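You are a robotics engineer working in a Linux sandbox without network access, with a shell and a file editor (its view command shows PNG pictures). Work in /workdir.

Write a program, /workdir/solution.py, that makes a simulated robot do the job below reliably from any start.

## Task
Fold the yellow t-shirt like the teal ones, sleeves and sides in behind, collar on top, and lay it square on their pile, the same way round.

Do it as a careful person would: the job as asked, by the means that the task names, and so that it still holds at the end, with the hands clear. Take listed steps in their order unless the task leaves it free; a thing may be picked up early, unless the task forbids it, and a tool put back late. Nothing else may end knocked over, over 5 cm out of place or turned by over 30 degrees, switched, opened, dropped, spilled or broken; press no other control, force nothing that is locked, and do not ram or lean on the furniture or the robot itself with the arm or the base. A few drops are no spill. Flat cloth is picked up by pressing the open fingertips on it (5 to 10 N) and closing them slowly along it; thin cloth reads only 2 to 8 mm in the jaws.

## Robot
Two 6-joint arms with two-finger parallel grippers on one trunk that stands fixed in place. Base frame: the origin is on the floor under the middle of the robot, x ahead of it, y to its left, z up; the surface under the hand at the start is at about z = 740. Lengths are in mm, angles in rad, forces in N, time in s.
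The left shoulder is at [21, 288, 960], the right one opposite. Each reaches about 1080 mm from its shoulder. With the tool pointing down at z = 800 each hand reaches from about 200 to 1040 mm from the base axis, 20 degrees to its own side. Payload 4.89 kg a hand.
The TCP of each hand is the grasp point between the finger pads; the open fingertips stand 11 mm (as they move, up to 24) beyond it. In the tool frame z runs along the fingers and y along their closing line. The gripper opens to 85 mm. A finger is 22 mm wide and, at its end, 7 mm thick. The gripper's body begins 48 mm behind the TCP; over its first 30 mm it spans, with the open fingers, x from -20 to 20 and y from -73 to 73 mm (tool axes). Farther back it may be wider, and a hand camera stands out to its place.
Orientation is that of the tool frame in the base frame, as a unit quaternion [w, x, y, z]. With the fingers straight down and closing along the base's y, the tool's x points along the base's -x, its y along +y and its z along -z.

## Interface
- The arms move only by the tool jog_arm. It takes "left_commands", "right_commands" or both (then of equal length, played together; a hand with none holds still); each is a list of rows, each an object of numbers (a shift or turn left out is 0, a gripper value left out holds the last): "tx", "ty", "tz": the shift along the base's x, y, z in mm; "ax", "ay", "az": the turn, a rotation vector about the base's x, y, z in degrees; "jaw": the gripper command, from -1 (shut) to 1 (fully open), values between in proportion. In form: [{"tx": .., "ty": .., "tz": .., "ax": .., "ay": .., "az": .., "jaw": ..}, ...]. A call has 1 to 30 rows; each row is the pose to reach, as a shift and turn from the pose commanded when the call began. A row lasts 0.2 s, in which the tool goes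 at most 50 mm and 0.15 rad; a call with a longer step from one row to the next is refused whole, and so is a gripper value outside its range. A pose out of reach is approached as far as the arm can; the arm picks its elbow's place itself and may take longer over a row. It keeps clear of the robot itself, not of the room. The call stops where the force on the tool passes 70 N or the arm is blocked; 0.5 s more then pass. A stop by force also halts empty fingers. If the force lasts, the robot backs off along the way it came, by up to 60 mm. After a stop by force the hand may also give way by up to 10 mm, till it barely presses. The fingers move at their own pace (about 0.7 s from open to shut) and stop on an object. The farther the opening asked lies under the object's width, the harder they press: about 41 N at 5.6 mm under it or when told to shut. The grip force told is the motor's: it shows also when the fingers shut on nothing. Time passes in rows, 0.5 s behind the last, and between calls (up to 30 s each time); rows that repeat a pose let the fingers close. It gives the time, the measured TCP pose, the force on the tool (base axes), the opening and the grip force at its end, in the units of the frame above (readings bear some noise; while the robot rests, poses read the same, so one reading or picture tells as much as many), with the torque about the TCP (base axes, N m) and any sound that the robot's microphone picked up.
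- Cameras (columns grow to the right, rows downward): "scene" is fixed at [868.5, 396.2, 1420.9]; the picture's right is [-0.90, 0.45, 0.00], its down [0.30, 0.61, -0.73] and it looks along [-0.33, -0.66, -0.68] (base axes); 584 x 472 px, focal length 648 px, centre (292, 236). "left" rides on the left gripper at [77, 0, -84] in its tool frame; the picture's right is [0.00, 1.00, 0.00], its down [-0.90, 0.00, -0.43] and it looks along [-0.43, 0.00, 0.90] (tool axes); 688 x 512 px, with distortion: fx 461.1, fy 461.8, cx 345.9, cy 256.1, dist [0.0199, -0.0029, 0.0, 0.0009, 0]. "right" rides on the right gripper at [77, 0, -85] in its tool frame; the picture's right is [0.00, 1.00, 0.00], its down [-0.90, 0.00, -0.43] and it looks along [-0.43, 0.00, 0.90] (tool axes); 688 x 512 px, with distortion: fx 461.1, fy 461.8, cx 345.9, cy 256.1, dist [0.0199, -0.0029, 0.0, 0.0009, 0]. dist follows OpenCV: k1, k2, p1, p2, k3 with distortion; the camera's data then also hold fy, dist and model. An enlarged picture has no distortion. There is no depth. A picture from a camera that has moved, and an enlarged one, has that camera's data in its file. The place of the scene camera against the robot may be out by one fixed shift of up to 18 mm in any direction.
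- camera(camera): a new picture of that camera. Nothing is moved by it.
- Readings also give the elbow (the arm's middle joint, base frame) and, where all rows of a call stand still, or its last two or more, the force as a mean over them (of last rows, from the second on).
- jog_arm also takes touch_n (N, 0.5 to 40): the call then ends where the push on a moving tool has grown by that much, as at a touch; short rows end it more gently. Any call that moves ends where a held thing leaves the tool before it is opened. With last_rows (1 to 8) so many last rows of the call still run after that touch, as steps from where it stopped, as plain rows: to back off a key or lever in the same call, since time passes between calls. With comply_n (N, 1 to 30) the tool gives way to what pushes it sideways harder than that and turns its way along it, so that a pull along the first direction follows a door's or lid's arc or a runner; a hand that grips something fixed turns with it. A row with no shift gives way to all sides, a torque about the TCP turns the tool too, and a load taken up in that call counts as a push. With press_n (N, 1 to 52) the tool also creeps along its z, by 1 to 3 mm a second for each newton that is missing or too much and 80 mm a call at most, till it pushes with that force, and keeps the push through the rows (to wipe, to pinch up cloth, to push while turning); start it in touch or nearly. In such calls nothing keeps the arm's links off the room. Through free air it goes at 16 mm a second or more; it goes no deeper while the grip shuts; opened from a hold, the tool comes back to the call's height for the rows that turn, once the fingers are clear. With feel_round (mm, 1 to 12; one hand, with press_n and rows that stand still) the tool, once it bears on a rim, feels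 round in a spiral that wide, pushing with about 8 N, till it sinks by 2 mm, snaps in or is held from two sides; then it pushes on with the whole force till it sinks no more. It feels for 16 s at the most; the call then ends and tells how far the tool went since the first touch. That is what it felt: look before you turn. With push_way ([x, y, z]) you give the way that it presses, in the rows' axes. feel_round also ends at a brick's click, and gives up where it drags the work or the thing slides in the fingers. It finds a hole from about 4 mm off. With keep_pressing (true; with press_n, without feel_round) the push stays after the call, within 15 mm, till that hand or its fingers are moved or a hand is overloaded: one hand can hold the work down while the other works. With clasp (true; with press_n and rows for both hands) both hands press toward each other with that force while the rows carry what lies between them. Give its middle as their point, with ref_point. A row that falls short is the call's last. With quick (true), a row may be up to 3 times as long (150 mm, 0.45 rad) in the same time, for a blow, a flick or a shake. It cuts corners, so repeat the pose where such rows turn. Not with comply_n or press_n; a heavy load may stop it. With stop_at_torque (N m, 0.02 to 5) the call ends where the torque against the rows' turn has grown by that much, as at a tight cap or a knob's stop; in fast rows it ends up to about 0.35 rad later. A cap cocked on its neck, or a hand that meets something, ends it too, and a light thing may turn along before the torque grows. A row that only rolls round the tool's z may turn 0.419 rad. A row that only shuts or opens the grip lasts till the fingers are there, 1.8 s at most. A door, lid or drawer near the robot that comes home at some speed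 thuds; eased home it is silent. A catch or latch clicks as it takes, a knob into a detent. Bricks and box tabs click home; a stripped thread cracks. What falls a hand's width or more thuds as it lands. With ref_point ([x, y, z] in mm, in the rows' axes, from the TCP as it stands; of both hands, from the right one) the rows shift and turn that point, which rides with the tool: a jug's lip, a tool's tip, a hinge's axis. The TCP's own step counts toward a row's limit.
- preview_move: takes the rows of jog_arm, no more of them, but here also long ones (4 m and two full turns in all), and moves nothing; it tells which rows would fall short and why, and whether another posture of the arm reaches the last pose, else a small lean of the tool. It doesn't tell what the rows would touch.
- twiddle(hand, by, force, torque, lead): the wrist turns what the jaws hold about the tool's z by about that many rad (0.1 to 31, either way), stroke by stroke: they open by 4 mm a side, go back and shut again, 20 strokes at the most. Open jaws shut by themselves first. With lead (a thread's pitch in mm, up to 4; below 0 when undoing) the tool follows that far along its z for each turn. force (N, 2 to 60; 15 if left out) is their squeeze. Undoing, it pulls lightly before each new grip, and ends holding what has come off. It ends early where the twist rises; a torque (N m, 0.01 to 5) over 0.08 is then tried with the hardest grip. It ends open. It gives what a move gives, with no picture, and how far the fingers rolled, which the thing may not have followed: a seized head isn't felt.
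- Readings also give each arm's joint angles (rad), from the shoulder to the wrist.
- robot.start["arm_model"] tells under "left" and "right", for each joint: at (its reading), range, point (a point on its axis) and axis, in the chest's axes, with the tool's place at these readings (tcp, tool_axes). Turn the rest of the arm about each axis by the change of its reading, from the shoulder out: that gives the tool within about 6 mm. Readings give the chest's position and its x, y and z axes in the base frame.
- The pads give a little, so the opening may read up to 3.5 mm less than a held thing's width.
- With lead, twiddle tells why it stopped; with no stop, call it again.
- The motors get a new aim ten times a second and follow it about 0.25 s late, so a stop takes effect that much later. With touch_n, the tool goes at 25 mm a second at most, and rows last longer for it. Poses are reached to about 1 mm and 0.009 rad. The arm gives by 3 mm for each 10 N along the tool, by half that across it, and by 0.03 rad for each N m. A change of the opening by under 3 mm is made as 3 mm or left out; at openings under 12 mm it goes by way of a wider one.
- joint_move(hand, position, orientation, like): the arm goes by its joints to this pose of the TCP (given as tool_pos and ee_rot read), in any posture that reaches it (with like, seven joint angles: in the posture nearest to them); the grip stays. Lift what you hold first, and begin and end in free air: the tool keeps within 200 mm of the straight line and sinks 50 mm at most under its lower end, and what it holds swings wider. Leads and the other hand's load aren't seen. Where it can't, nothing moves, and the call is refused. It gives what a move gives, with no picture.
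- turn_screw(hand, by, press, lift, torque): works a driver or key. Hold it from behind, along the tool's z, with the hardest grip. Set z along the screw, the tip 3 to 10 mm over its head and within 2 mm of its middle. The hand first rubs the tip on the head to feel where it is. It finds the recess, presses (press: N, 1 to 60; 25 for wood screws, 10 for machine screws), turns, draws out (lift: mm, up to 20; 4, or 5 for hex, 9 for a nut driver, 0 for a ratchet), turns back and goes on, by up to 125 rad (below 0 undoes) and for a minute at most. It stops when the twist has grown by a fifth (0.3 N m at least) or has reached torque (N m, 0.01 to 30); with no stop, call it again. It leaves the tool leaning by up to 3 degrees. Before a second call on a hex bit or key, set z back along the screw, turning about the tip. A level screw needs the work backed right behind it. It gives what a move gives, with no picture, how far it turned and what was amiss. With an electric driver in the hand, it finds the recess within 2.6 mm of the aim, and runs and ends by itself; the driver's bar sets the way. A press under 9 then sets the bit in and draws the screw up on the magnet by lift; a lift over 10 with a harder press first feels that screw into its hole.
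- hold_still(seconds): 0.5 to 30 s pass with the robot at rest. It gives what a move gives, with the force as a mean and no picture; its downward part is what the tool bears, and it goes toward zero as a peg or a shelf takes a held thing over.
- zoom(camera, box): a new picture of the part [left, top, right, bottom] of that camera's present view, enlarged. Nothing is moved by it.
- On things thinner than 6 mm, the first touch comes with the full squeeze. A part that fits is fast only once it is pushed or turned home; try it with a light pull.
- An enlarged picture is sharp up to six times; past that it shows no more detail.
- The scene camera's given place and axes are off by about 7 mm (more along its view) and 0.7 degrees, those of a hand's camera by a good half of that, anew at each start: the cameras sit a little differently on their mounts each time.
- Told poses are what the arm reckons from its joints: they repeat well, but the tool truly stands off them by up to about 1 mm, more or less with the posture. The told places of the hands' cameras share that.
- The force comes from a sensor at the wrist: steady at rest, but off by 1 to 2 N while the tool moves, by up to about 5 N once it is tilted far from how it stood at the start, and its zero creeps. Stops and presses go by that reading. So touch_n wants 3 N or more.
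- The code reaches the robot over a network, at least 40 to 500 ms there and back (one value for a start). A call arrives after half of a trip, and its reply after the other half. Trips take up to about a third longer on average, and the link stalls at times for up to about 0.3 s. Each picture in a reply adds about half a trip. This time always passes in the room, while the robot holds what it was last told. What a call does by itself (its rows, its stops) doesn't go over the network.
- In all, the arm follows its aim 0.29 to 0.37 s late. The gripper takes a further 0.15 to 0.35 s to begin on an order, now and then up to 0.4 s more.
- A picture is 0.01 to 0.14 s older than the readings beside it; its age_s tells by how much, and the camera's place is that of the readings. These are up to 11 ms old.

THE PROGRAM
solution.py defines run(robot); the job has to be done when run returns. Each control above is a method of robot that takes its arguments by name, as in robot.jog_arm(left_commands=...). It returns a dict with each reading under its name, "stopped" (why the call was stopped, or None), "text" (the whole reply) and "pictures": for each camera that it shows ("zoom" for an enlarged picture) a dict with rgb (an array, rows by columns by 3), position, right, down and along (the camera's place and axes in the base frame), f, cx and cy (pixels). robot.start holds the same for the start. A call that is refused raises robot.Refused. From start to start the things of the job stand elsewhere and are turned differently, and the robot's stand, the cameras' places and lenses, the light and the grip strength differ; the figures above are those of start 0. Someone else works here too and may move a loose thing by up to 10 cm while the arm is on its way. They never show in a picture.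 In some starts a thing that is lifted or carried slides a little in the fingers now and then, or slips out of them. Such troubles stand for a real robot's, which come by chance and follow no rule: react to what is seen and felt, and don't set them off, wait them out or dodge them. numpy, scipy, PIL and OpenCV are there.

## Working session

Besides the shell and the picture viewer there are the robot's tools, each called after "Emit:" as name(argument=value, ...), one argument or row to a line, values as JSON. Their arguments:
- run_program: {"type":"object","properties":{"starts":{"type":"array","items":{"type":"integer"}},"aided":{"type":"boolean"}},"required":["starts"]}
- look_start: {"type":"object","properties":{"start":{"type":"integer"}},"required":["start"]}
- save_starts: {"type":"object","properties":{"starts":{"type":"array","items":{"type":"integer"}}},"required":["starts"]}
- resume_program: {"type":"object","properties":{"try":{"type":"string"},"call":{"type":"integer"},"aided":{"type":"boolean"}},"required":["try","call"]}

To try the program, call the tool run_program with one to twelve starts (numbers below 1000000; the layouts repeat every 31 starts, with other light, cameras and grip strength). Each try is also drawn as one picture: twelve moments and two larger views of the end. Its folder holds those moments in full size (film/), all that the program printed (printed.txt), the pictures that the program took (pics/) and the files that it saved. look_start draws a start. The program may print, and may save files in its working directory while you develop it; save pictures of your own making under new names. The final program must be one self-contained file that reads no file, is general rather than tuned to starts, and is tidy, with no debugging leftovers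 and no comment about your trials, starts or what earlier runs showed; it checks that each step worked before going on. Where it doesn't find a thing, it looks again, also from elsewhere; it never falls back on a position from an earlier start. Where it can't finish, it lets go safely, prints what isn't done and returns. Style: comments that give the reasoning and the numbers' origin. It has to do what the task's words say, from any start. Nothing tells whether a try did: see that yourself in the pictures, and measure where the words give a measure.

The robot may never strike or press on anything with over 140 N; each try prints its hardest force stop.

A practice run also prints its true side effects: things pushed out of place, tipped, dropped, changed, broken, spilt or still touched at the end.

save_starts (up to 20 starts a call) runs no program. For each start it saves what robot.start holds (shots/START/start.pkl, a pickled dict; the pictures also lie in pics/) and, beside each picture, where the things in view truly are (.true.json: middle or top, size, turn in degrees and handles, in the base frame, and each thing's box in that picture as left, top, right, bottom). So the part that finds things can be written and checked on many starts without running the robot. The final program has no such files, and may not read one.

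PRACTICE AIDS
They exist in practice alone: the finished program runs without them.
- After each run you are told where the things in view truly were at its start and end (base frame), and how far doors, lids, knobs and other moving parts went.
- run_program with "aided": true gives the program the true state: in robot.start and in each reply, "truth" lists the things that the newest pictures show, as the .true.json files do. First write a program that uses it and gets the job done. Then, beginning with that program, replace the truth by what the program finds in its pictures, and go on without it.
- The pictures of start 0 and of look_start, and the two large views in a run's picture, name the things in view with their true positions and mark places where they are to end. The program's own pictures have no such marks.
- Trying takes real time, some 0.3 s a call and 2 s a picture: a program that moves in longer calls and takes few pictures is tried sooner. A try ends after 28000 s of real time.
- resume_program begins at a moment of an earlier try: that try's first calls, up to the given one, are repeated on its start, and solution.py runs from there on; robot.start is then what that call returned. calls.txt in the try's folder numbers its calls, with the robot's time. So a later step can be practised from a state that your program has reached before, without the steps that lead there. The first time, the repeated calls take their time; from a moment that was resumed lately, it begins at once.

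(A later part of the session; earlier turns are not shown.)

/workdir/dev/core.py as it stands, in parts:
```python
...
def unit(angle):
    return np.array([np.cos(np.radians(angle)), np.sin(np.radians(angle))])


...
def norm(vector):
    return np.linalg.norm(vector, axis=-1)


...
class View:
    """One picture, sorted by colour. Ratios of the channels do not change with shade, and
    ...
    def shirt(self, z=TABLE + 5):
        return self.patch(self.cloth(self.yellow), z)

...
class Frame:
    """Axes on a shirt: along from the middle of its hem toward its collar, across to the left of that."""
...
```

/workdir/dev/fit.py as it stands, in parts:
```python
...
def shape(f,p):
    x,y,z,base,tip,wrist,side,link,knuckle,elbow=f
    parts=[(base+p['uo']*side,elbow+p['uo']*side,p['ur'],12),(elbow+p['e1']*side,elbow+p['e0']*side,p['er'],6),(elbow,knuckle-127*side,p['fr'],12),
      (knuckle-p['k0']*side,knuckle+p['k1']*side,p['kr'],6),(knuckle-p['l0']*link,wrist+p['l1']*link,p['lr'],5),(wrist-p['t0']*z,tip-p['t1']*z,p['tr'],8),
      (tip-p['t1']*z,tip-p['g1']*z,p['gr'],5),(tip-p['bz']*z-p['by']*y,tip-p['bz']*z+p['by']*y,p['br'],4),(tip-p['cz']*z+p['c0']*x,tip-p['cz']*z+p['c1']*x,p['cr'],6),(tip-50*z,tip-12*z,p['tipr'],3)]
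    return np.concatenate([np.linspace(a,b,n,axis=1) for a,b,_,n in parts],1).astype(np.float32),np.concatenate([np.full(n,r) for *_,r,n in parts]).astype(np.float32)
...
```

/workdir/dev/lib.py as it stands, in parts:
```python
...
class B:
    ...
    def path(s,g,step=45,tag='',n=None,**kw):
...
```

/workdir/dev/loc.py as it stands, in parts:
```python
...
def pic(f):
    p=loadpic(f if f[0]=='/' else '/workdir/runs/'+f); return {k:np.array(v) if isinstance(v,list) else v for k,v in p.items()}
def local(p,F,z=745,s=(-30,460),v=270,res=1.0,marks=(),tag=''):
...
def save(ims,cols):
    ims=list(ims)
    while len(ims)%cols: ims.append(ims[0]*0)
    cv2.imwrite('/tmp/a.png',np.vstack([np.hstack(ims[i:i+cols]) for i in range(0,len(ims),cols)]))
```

View /tmp/a.png

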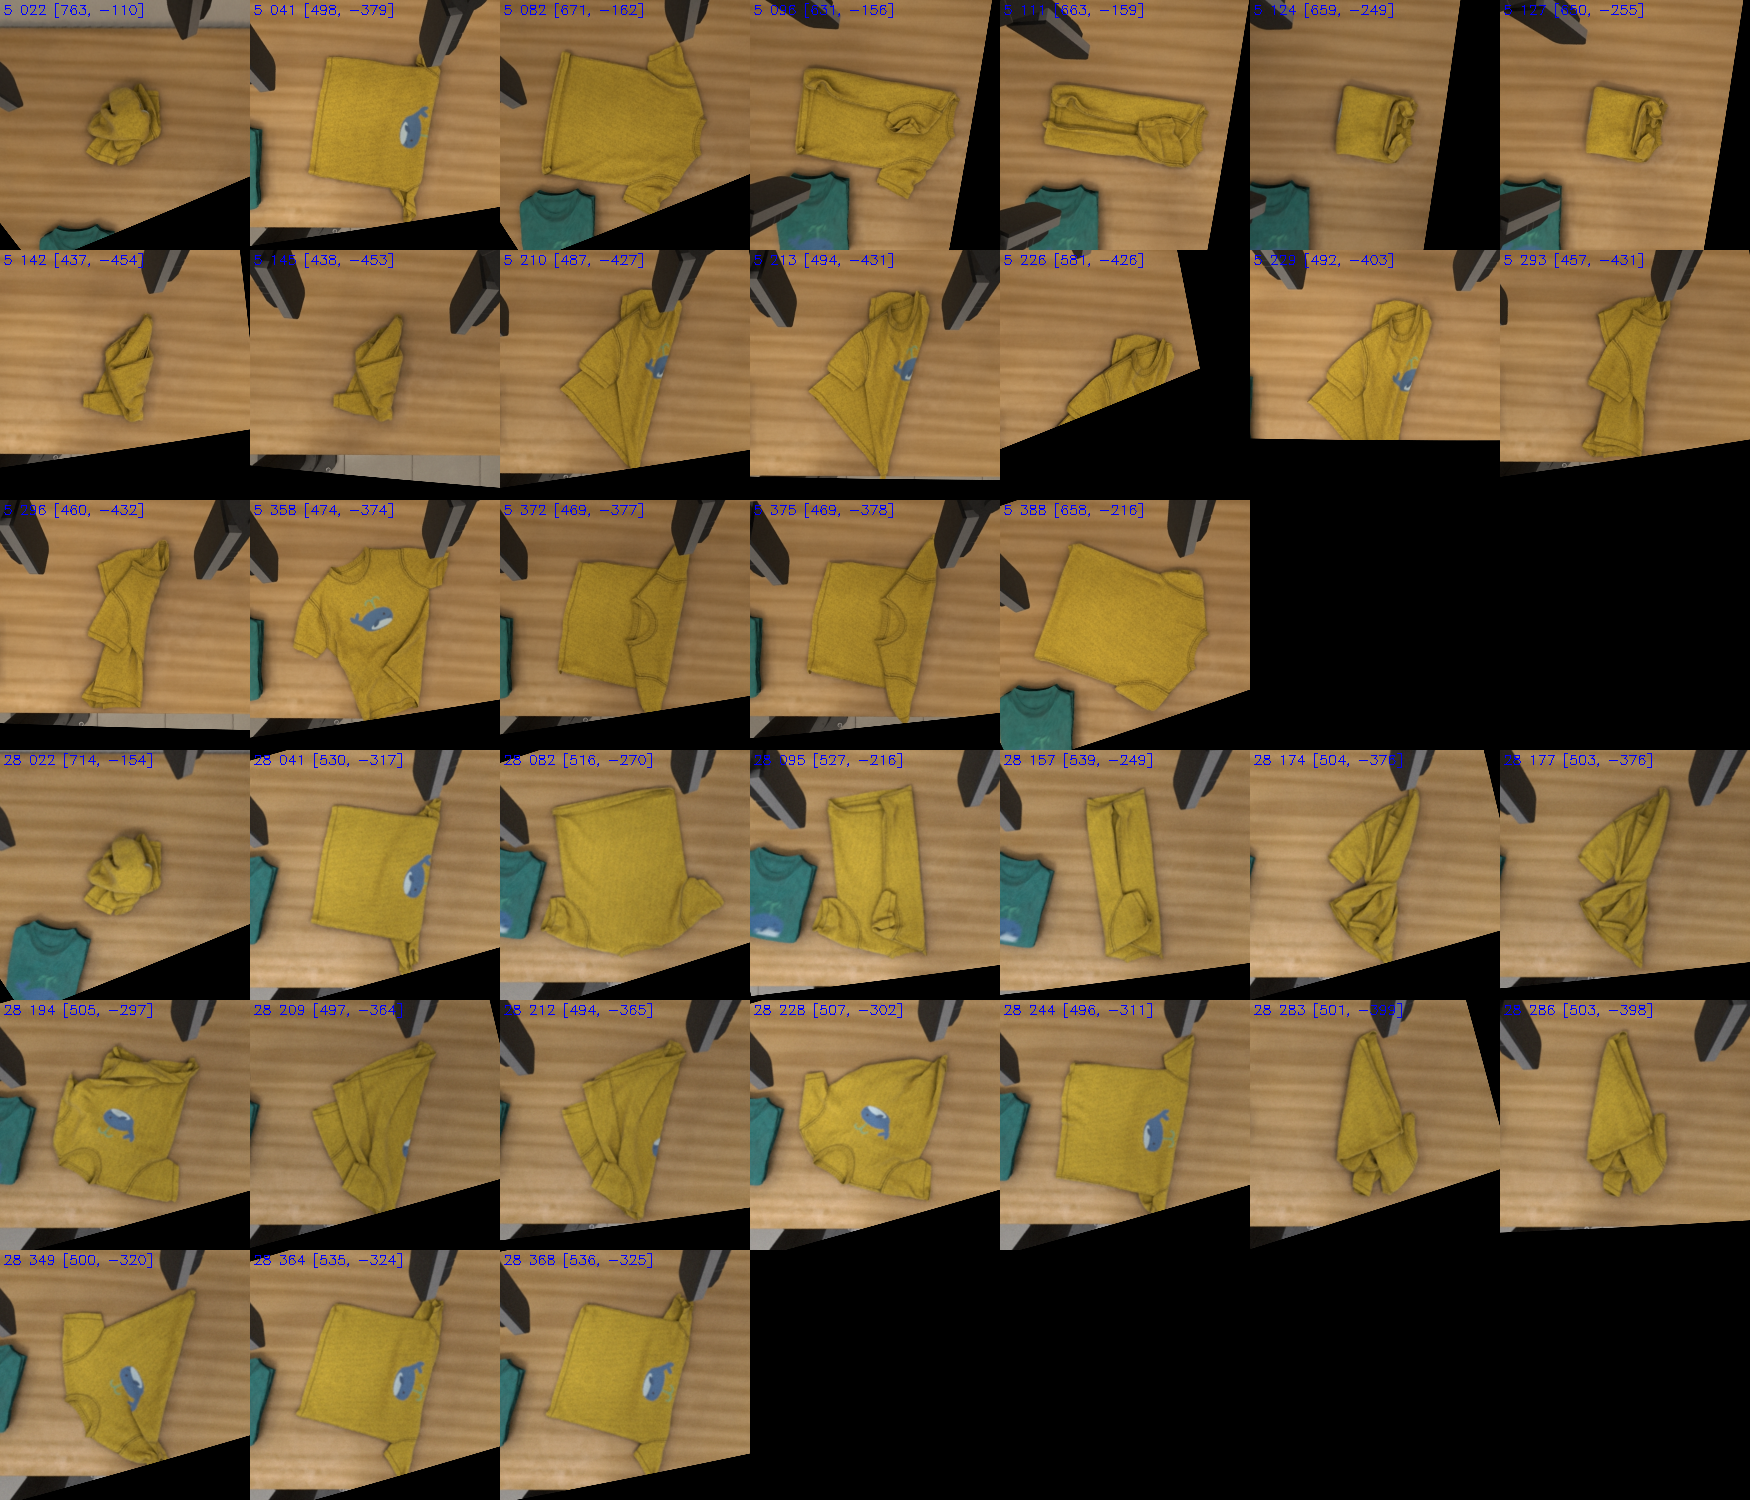

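```bash
cd /workdir; for n in 5 28 2 23 19; do r=runs/021_start$n; echo == $r; grep -E "^(FOLD|frame|shirt)" $r/log.txt | sed 's/\.0,/,/g; s/array//g; s/  */ /g' | cut -c1-220 | head -12; done; for n in 5 26; do grep -B4 "SETBACK a move" runs/021_start$n/log.txt | cut -c1-250; done
```

```text
== runs/021_start5
shirt [ 763. -110.] 27439 True
shirt [ 498. -379.] 95287 False
shirt [ 671. -162.] 126781 False
frame [699.81 23.46] 260.34
FOLD [-11. 393.] [[155, 155, 154, 154, 153, 152, 151, 194, 209, 221, 236, 206, 171.0], [156, 155, 155, 154, 153, 152, 150, 196, 202, 210, 214, 204, 164.0]]
shirt [ 631. -156.] 91213 True
FOLD [-13. 395.] [[83, 83, 81, 81, 79, 77, 78, 79, 80, 79, 80, 79, 80.0], [145, 145, 146, 145, 145, 145, 145, 189, 196, 204, 208, 207, 162.0]]
shirt [ 663. -159.] 63966 True
FOLD [-23. 393.] [[75, 75, 75, 74, 74, 74, 75, 76, 77, 77, 78, 77, 78.0], [89, 90, 90, 89, 88, 85, 82, 80, 81, 85, 87, 90, 90.0]]
shirt [ 650. -255.] 30575 True
FOLD [191. 384.] [[90, 88, 87, 87, 87, 85, 85, 85, 84, 84, 85, 85, 85.0], [82, 81, 81, 81, 82, 82, 82, 83, 83, 85, 86, 86, 86.0]]
shirt [ 438. -453.] 26458 True
== runs/021_start28
shirt [ 714. -154.] 28044 True
shirt [ 530. -317.] 88553 False
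shirt [ 516. -270.] 135186 True
frame [ 711.01 -242.17] 187.42
FOLD [-14. 404.] [[157, 157, 158, 158, 158, 158, 159, 202, 218, 236, 244, 218, 174.0], [156, 157, 157, 158, 158, 157, 157, 198, 207, 218, 228, 217, 188.0]]
shirt [ 527. -216.] 94764 True
FOLD [-37. 399.] [[70, 70, 70, 68, 67, 65, 65, 64, 62, 62, 62, 60, 58.0], [149, 149, 150, 150, 151, 152, 153, 192, 203, 214, 226, 212, 181.0]]
shirt [ 539. -249.] 63269 True
FOLD [-40. 396.] [[62, 62, 63, 62, 61, 60, 59, 59, 59, 58, 58, 57, 55.0], [94, 94, 93, 93, 92, 92, 91, 91, 91, 90, 88, 87, 87.0]]
shirt [ 503. -376.] 55768 True
shirt [ 505. -297.] 99596 True
shirt [ 494. -365.] 78032 True
== runs/021_start2
shirt [ 751. -125.] 28956 True
shirt [ 445. -183.] 103036 False
shirt [ 592. -113.] 144779 True
frame [725.29 48.18] 229.98
FOLD [-10. 431.] [[159, 160, 159, 160, 159, 159, 158, 199, 215, 231, 239, 220, 183.0], [159, 159, 160, 160, 159, 158, 157, 195, 206, 219, 230, 215, 178.0]]
shirt [560. -82.] 104647 True
FOLD [-16. 427.] [[80, 81, 82, 82, 82, 83, 82, 82, 82, 82, 82, 84, 82.0], [152, 153, 154, 154, 154, 153, 153, 191, 205, 220, 230, 216, 177.0]]
shirt [ 582. -113.] 73496 True
FOLD [ -7. 438.] [[76, 78, 79, 80, 80, 81, 82, 81, 81, 82, 82, 83, 83.0], [94, 94, 94, 93, 92, 91, 91, 91, 91, 90, 91, 91, 92.0]]
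shirt [ 511. -198.] 38452 True
FOLD [214. 446.] [[88, 86, 85, 86, 85, 85, 84, 85, 85, 85, 85, 86, 86.0], [94, 93, 91, 91, 91, 91, 91, 92, 92, 93, 93, 93, 91.0]]
shirt [383. 170.] 37571 True
== runs/021_start23
shirt [617. -80.] 28560 True
shirt [ 503. -316.] 101689 False
shirt [ 577. -156.] 137063 True
frame [728.74 -27.32] 220.09
FOLD [ -9. 409.] [[159, 159, 159, 159, 159, 159, 158, 202, 219, 231, 240, 219, 175.0], [160, 160, 159, 159, 158, 157, 156, 199, 209, 222, 231, 229, 171.0]]
shirt [ 558. -124.] 103512 True
FOLD [-15. 401.] [[97, 97, 97, 97, 96, 95, 95, 94, 94, 93, 94, 94, 94.0], [152, 152, 153, 152, 152, 152, 152, 195, 205, 218, 228, 231, 178.0]]
shirt [ 586. -153.] 69712 True
FOLD [-18. 399.] [[92, 92, 93, 93, 93, 92, 92, 91, 90, 90, 91, 92, 91.0], [83, 83, 82, 82, 82, 82, 81, 81, 82, 83, 84, 86, 86.0]]
shirt [ 508. -217.] 34965 True
FOLD [190. 405.] [[86, 85, 86, 86, 86, 86, 86, 87, 87, 87, 86, 86, 86.0], [89, 89, 89, 89, 90, 91, 91, 92, 92, 92, 92, 91, 92.0]]
shirt [400. 152.] 35802 True
== runs/021_start19
shirt [ 812. -282.] 28845 True
shirt [ 511. -421.] 103618 False
shirt [ 750. -238.] 134818 False
frame [813.61 -53.96] 250.44
FOLD [-10. 401.] [[158, 158, 158, 159, 159, 159, 159, 207, 218, 233, 244, 218, 179.0], [159, 160, 159, 158, 158, 158, 157, 201, 211, 226, 232, 218, 184.0]]
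shirt [ 712. -220.] 97228 True
FOLD [-25. 394.] [[74, 77, 81, 84, 87, 89, 90, 90, 91, 91, 90, 91, 90.0], [148, 150, 148, 148, 148, 148, 148, 191, 204, 219, 228, 215, 178.0]]
shirt [ 748. -228.] 65819 True
FOLD [-25. 393.] [[71, 75, 78, 81, 83, 85, 85, 85, 85, 86, 86, 85, 85.0], [91, 90, 90, 90, 88, 88, 85, 83, 83, 85, 86, 85, 84.0]]
shirt [ 720. -319.] 33761 True
FOLD [181. 393.] [[86, 84, 86, 86, 87, 87, 86, 85, 85, 83, 83, 83, 82.0], [89, 87, 87, 87, 87, 88, 89, 89, 89, 90, 90, 89, 89.0]]
shirt [495. -53.] 37416 True
   jog 358.2 l [ 252 -456  785 -139   -1    0] F[-0.3, -0.6, 0.3] w30.4 r [ 449 -287  785   41  -24  -21] F[0.6, 0.1, -0.3] w30.1 
   jog 360.5 l [ 252 -456  747 -140    0    0] F[-0.1, -0.6, 0.7] w30.4 r [ 450 -287  748   41  -24  -21] F[-0.6, 0.5, 1.0] w30.4 
   jog 367.9 l [ 252 -456  742 -140    0    0] F[1.1, -0.3, 7.0] w5.2 r [ 450 -287  748   41  -24  -21] F[-1.2, -0.7, 6.3] w3.1 
   jog 369.6 l [ 252 -456  814 -140    0  -12] F[0.1, -0.4, 0.1] w3.1 r [ 449 -287  833   40  -19  -10] F[0.2, 0.2, -1.0] w3.1  ('left hand out of reach, approached as far as the arm can', 'row 2 (row 2: the arm would meet the other arm; short by 14.
SETBACK a move fell short: out of reach
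   jog 50.4 l [909 164 785 -40   0   0] F[0.2, -1.0, 0.0] w30.4 r [703 221 786 -15   8  -2] F[-0.7, 0.0, 0.5] w29.9 
   jog 52.7 l [910 165 747 -40   0   0] F[0.3, -1.0, 0.2] w30.4 r [703 221 747 -15   8  -2] F[-0.3, 0.0, 0.9] w29.9 
   jog 63.9 l [910 164 745 -40   0   0] F[-1.7, -1.3, 7.2] w4.7 r [703 221 743 -15   8  -2] F[-0.7, -0.3, 6.3] w3.1 
   jog 66.9 l [ 867  123 1020  -15    9    0] F[-0.4, -1.2, -0.7] w2.9 r [ 668   89 1018    9    5    0] F[-0.6, 0.9, -0.1] w3.1  ('left hand out of reach, approached as far as the arm can', 'row 8 (row 8: the arm would meet the other arm; short by 1
SETBACK a move fell short: out of reach
```

```bash
cd /workdir; cat dev/stages.py; cat dev/loc.py; for r in runs/021*; do echo $r $(grep -c "^preview" $r/log.txt) $(grep "^way" $r/log.txt | cut -d' ' -f2,3 | tr ' \n' ': '); done
```

```text
import sys,glob,re,os; sys.path.insert(0,'/workdir/dev')
from loc import *; from data import PILE
# stages.py PREFIX starts [res]: the looks from the flat shirt on, in the shirt's frame; then the pile
res=float(sys.argv[3]) if len(sys.argv)>3 else 1.5
rows=[]
for n in eval(sys.argv[2]):
    r=sorted(glob.glob(f'/workdir/runs/{sys.argv[1]}*_start{n}'))[-1]; log=open(r+'/log.txt').read()
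    m=re.findall(r'^frame \[ *([-\d.]+) +([-\d.]+) *\] ([-\d.]+)',log,re.M)
    if not m: continue
    F=Frame([float(m[-1][0]),float(m[-1][1])],float(m[-1][2]))
    ims=[]
    for f in sorted(glob.glob(r+'/pics/*t.png'))[10:]:
        p=pic(f)
        if p['position'][2]<1100: continue
        sh=View(p).shirt()
        if not sh: continue
        x,y,a=PILE[n%31]; c=np.array([x,y])
        if norm(sh.centre-c)<110: ims.append(local(p,Frame(c-215*unit(a+90),a+90),z=785,res=res,tag=f'{n} '+os.path.basename(f)[:3]))
        else: ims.append(local(p,F,res=res,tag=f'{n} '+os.path.basename(f)[:3]))
    ims=ims[-5:]; rows+=ims+[ims[0]*0]*(5-len(ims))
save(rows,5)
import sys; sys.path.insert(0,'/workdir/dev')
from core import *; import core; from lib import loadpic
core.note=lambda *a:0
def pic(f):
    p=loadpic(f if f[0]=='/' else '/workdir/runs/'+f); return {k:np.array(v) if isinstance(v,list) else v for k,v in p.items()}
def local(p,F,z=745,s=(-30,460),v=270,res=1.0,marks=(),tag=''):
    S,V=np.meshgrid(np.arange(s[1],s[0],-res),np.arange(v,-v,-res),indexing='ij')
    X=F.point(S,V); uv=to_pixels(p,np.concatenate([X,np.full(S.shape+(1,),z)],-1)).astype(np.float32)
    im=cv2.remap(p['rgb'],uv[...,0],uv[...,1],cv2.INTER_LINEAR)[:,:,::-1].copy()
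    px=lambda a,b:(int((v-b)/res),int((s[1]-a)/res))
    for a in range(0,s[1],50):
        cv2.putText(im,str(a),(2,px(a,0)[1]+4),0,0.4,(255,255,255),1)
        for b in range(-250,251,50): cv2.circle(im,px(a,b),1,(255,255,255),-1)
    for m in marks: cv2.circle(im,px(*m),4,(0,0,255),1)
    cv2.putText(im,tag,(40,14),0,0.5,(255,0,0),1)
    return im
def save(ims,cols):
    ims=list(ims)
    while len(ims)%cols: ims.append(ims[0]*0)
    cv2.imwrite('/tmp/a.png',np.vstack([np.hstack(ims[i:i+cols]) for i in range(0,len(ims),cols)]))
runs/021_start0 48 6:24 6:7 12:13 5:10 12:9 6:11 2:12 0:2
runs/021_start12 24 6:9 1:9 6:10
runs/021_start15 12 6:13 6:19 1:7 6:8
runs/021_start19 48 6:10 6:4 1:9
runs/021_start2 24 4:18 12:20 1:6 12:6 6:9 6:9 2:13
runs/021_start21 12 6:12 6:9 1:11 6:11
runs/021_start23 24 2:11 6:12 6:11 2:13 6:13
runs/021_start26 74 6:9 2:-6 0:-6 6:17 6:22 6:8 6:1
runs/021_start28 168 6:8 6:10 6:23 6:19 6:7 6:21 12:7 4:10 12:13 6:7
runs/021_start5 168 6:18 2:14 6:14 6:11 6:10 6:6 0:-7 6:5 6:7 6:22
runs/021_start6 38 6:12 4:11 18:12 1:9 4:18 6:19
runs/021_start8 24 6:15 6:15 2:10 6:10
```

```bash
cd /workdir; python - <<'E'
import sys,glob,re,os; sys.path.insert(0,'/workdir/dev')
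from loc import *
rows=[]
for n,F,ks in ((5,Frame([699.8,23.5],260.3),(82,95,111,127)),(28,Frame([711,-242],187.4),(82,95,157)),):
    r=f'/workdir/runs/021_start{n}'
    fs=[f for f in sorted(glob.glob(r+'/pics/*t.png'))]
    ims=[]
    for k in ks:
        f=min(fs,key=lambda f:abs(int(os.path.basename(f)[:3])-k)); ims.append(local(pic(f),F,res=1.2,s=(-50,460),tag=f'{n} '+os.path.basename(f)[:3]))
    rows+=ims+[ims[0]*0]*(4-len(ims))
save(rows,4)
E
grep -A12 "^frame" runs/021_start28/log.txt | cut -c1-200 | head -30
```

```text
frame [ 711.01 -242.17] 187.42
FOLD [-14. 404.] [[157.0, 157.0, 158.0, 158.0, 158.0, 158.0, 159.0, 202.0, 218.0, 236.0, 244.0, 218.0, 174.0], [156.0, 157.0, 157.0, 158.0, 158.0, 157.0, 157.0, 198.0, 207.0, 218.0, 228.0, 217.0, 188.
plan 96 17 {'right': [[705, -385, 740, 7, 0, 0], [691, -276, 760, 7, 5, -42]], 'left': [[450, -500, 740, -33, 27, -17], [417, -244, 760, -33, 5, -42]]}
   jog 151.1 l [ 451 -500  786  -32   27  -17] F[-3.6, 1.5, 2.5] w29.6 r [ 705 -385  786    7    0    0] F[0.0, 0.3, 0.0] w30.0 
   jog 153.4 l [ 451 -500  747  -32   27  -17] F[-2.5, 1.0, 2.8] w29.6 r [ 705 -385  747    7    0    0] F[0.1, 0.0, 0.0] w30.0 
   jog 156.8 l [ 451 -500  747  -33   27  -17] F[-2.8, 2.0, 7.5] w2.4 r [ 706 -384  741    7    0    0] F[-1.9, -0.2, 8.8] w2.8 
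   jog 161.8 l [ 417 -244  757  -32    5  -42] F[-3.0, 0.1, 3.0] w2.4 r [ 691 -277  756    7    5  -41] F[-0.2, 1.7, 0.9] w2.4 
   jog 163.2 l [ 417 -244  757  -32    5  -42] F[-3.5, -0.2, 4.5] w22.4 r [ 691 -277  756    7    5  -42] F[0.0, 1.7, 0.6] w22.4 
   jog 164.6 l [ 413 -214  816  -32    5  -42] F[-3.0, 0.0, 1.5] w22.4 r [ 687 -247  816    7    5  -42] F[0.7, 1.8, 0.1] w22.4 
held True
   jog 169.9 l [ 489  600 1031   20    0    0] F[0.8, -0.7, 0.4] w84.8 r [ 566 -263 1191    7  -22   -3] F[0.3, -0.7, 0.1] w84.8 
shirt [ 527. -216.] 94764 True
FOLD [-37. 399.] [[70.0, 70.0, 70.0, 68.0, 67.0, 65.0, 65.0, 64.0, 62.0, 62.0, 62.0, 60.0, 58.0], [149.0, 149.0, 150.0, 150.0, 151.0, 152.0, 153.0, 192.0, 203.0, 214.0, 226.0, 212.0, 181.0]]
```

View /tmp/a.png

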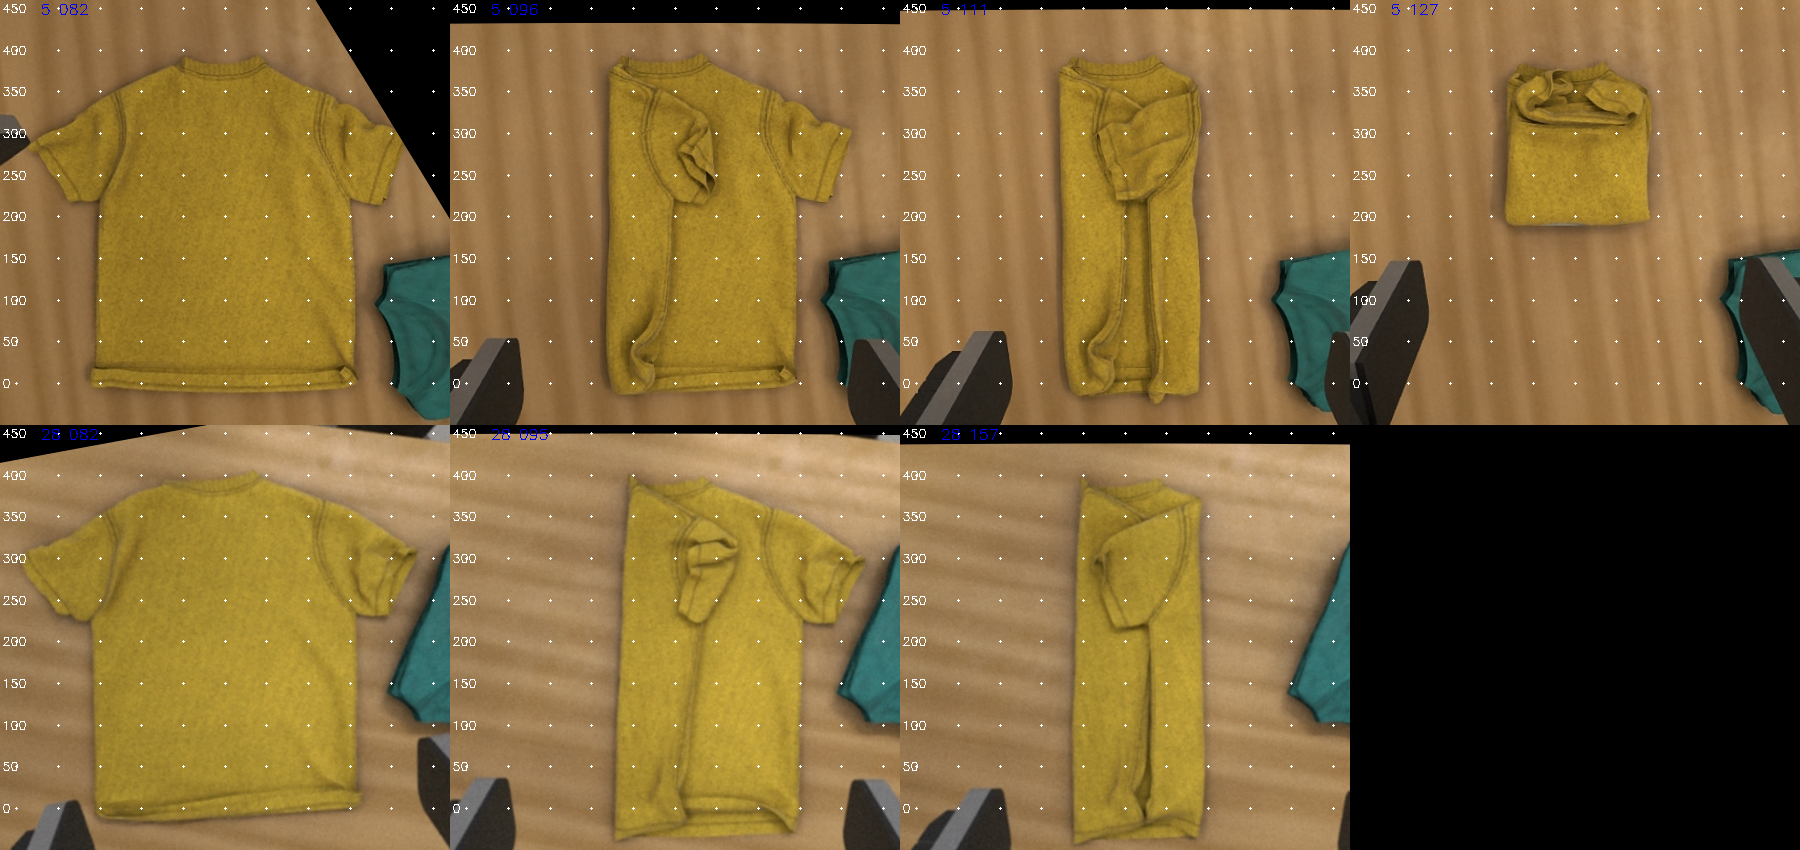

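```bash
cd /workdir; ls runs/021_start28/pics | grep png | awk -F_ '$1>=76 && $1<=96' | tr '\n' ' '; sed -n 76,97p runs/021_start28/calls.txt | cut -c1-100; python - <<'E'
import cv2,glob,numpy as np,os
fs=[f for f in sorted(glob.glob('/workdir/runs/021_start28/pics/*.png')) if 84<=int(os.path.basename(f)[:3])<=93]
ims=[]
for f in fs:
    im=cv2.resize(cv2.imread(f),(344,256)); cv2.putText(im,os.path.basename(f),(3,14),0,0.5,(255,0,0),1); ims.append(im)
while len(ims)%6: ims.append(ims[0]*0)
cv2.imwrite('/tmp/a.png',np.vstack([np.hstack(ims[i:i+6]) for i in range(0,len(ims),6)]))
E
```

```text
082_right.png 095_right.png 76 164.6 s jog_arm
77 164.9 s preview_move
78 169.9 s jog_arm
79 170.1 s camera
80 172.3 s preview_move
81 172.5 s preview_move
82 172.7 s preview_move
83 172.8 s preview_move
84 173.0 s preview_move
85 173.2 s preview_move
86 173.4 s preview_move
87 173.6 s preview_move
88 173.7 s preview_move
89 173.9 s preview_move
90 174.1 s preview_move
91 174.3 s preview_move
92 174.4 s preview_move
93 174.6 s preview_move
94 174.8 s preview_move
95 175.0 s preview_move
96 175.2 s preview_move
97 175.4 s preview_moveTraceback (most recent call last):
  File "<stdin>", line 7, in <module>
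    return _nx.concatenate(arrs, 0, dtype=dtype, casting=casting)
           ~~~~~~~~~~~~~~~^^^^^^^^^^^^^^^^^^^^^^^^^^^^^^^^^^^^^^^
ValueError: need at least one array to concatenate
```

View /tmp/a.png

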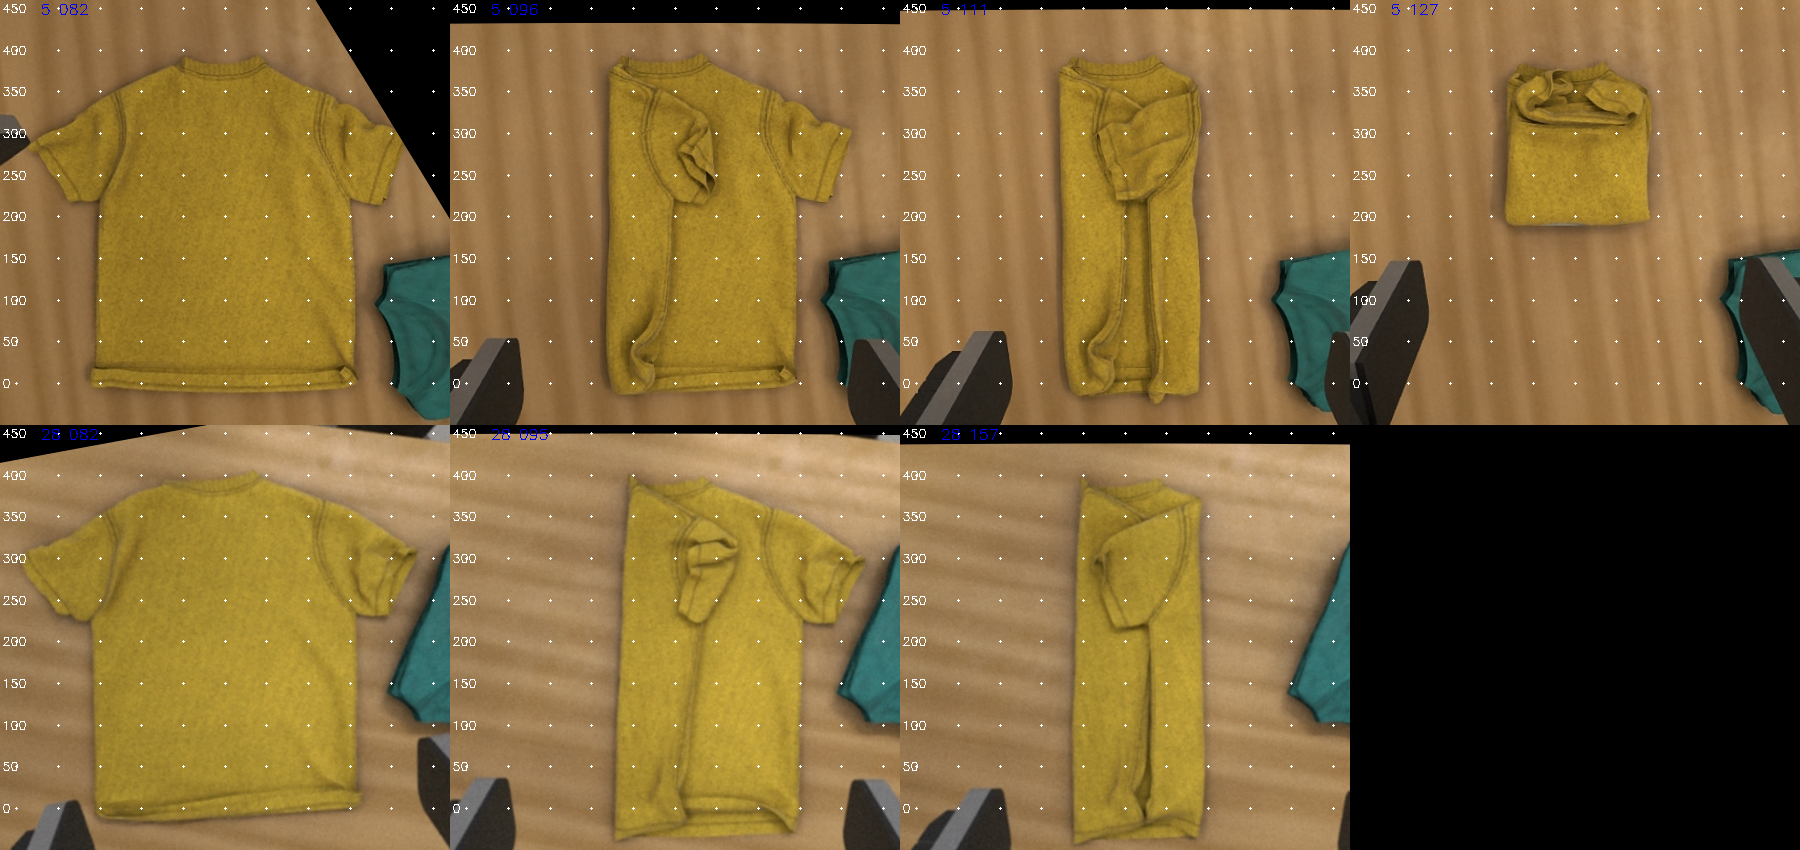

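```bash
cd /workdir; cat > dev/st2.py <<'E'
import sys,glob,re,os; sys.path.insert(0,'/workdir/dev')
from loc import *; from data import PILE
# st2.py PREFIX starts [res]: flat shirt, the folds and the result, in the shirt's frame (last folding of the run)
res=float(sys.argv[3]) if len(sys.argv)>3 else 1.9
rows=[]
for n in eval(sys.argv[2]):
    r=sorted(glob.glob(f'/workdir/runs/{sys.argv[1]}*_start{n}'))[-1]; log=open(r+'/log.txt').read()
    m=re.findall(r'^frame \[ *([-\d.]+) +([-\d.]+) *\] ([-\d.]+)',log,re.M)
    if not m: continue
    F=Frame([float(m[-1][0]),float(m[-1][1])],float(m[-1][2])); x,y,a=PILE[n%31]; c=np.array([x,y])
    seq=[]
    for f in sorted(glob.glob(r+'/pics/*t.png'))[10:]:
        p=pic(f)
        if p['position'][2]<1100: continue
        sh=View(p).shirt()
        if not sh or not (sh.whole or sh.area>110000): continue
        on=norm(sh.centre-c)<110
        if seq and seq[-1][0]==on and abs(seq[-1][1]-sh.area)<3000: seq.pop()
        seq.append((on,sh.area,p,os.path.basename(f)[:3]))
    ims=[local(p,Frame(c-215*unit(a+90),a+90) if on else F,z=792 if on else 745,s=(-45,455),v=260 if k==0 else 200 if k==1 else 130,res=res,tag=f'{n} {t}') for k,(on,_,p,t) in enumerate(seq[-5:])]
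    rows.append(np.hstack(ims))
w=max(r.shape[1] for r in rows); save([np.pad(r,((0,0),(0,w-r.shape[1]),(0,0))) for r in rows],2)
E
python dev/st2.py 021 "[0,12,15,19,2,21,23,26,6,8]"
```

```text
(no output)
```

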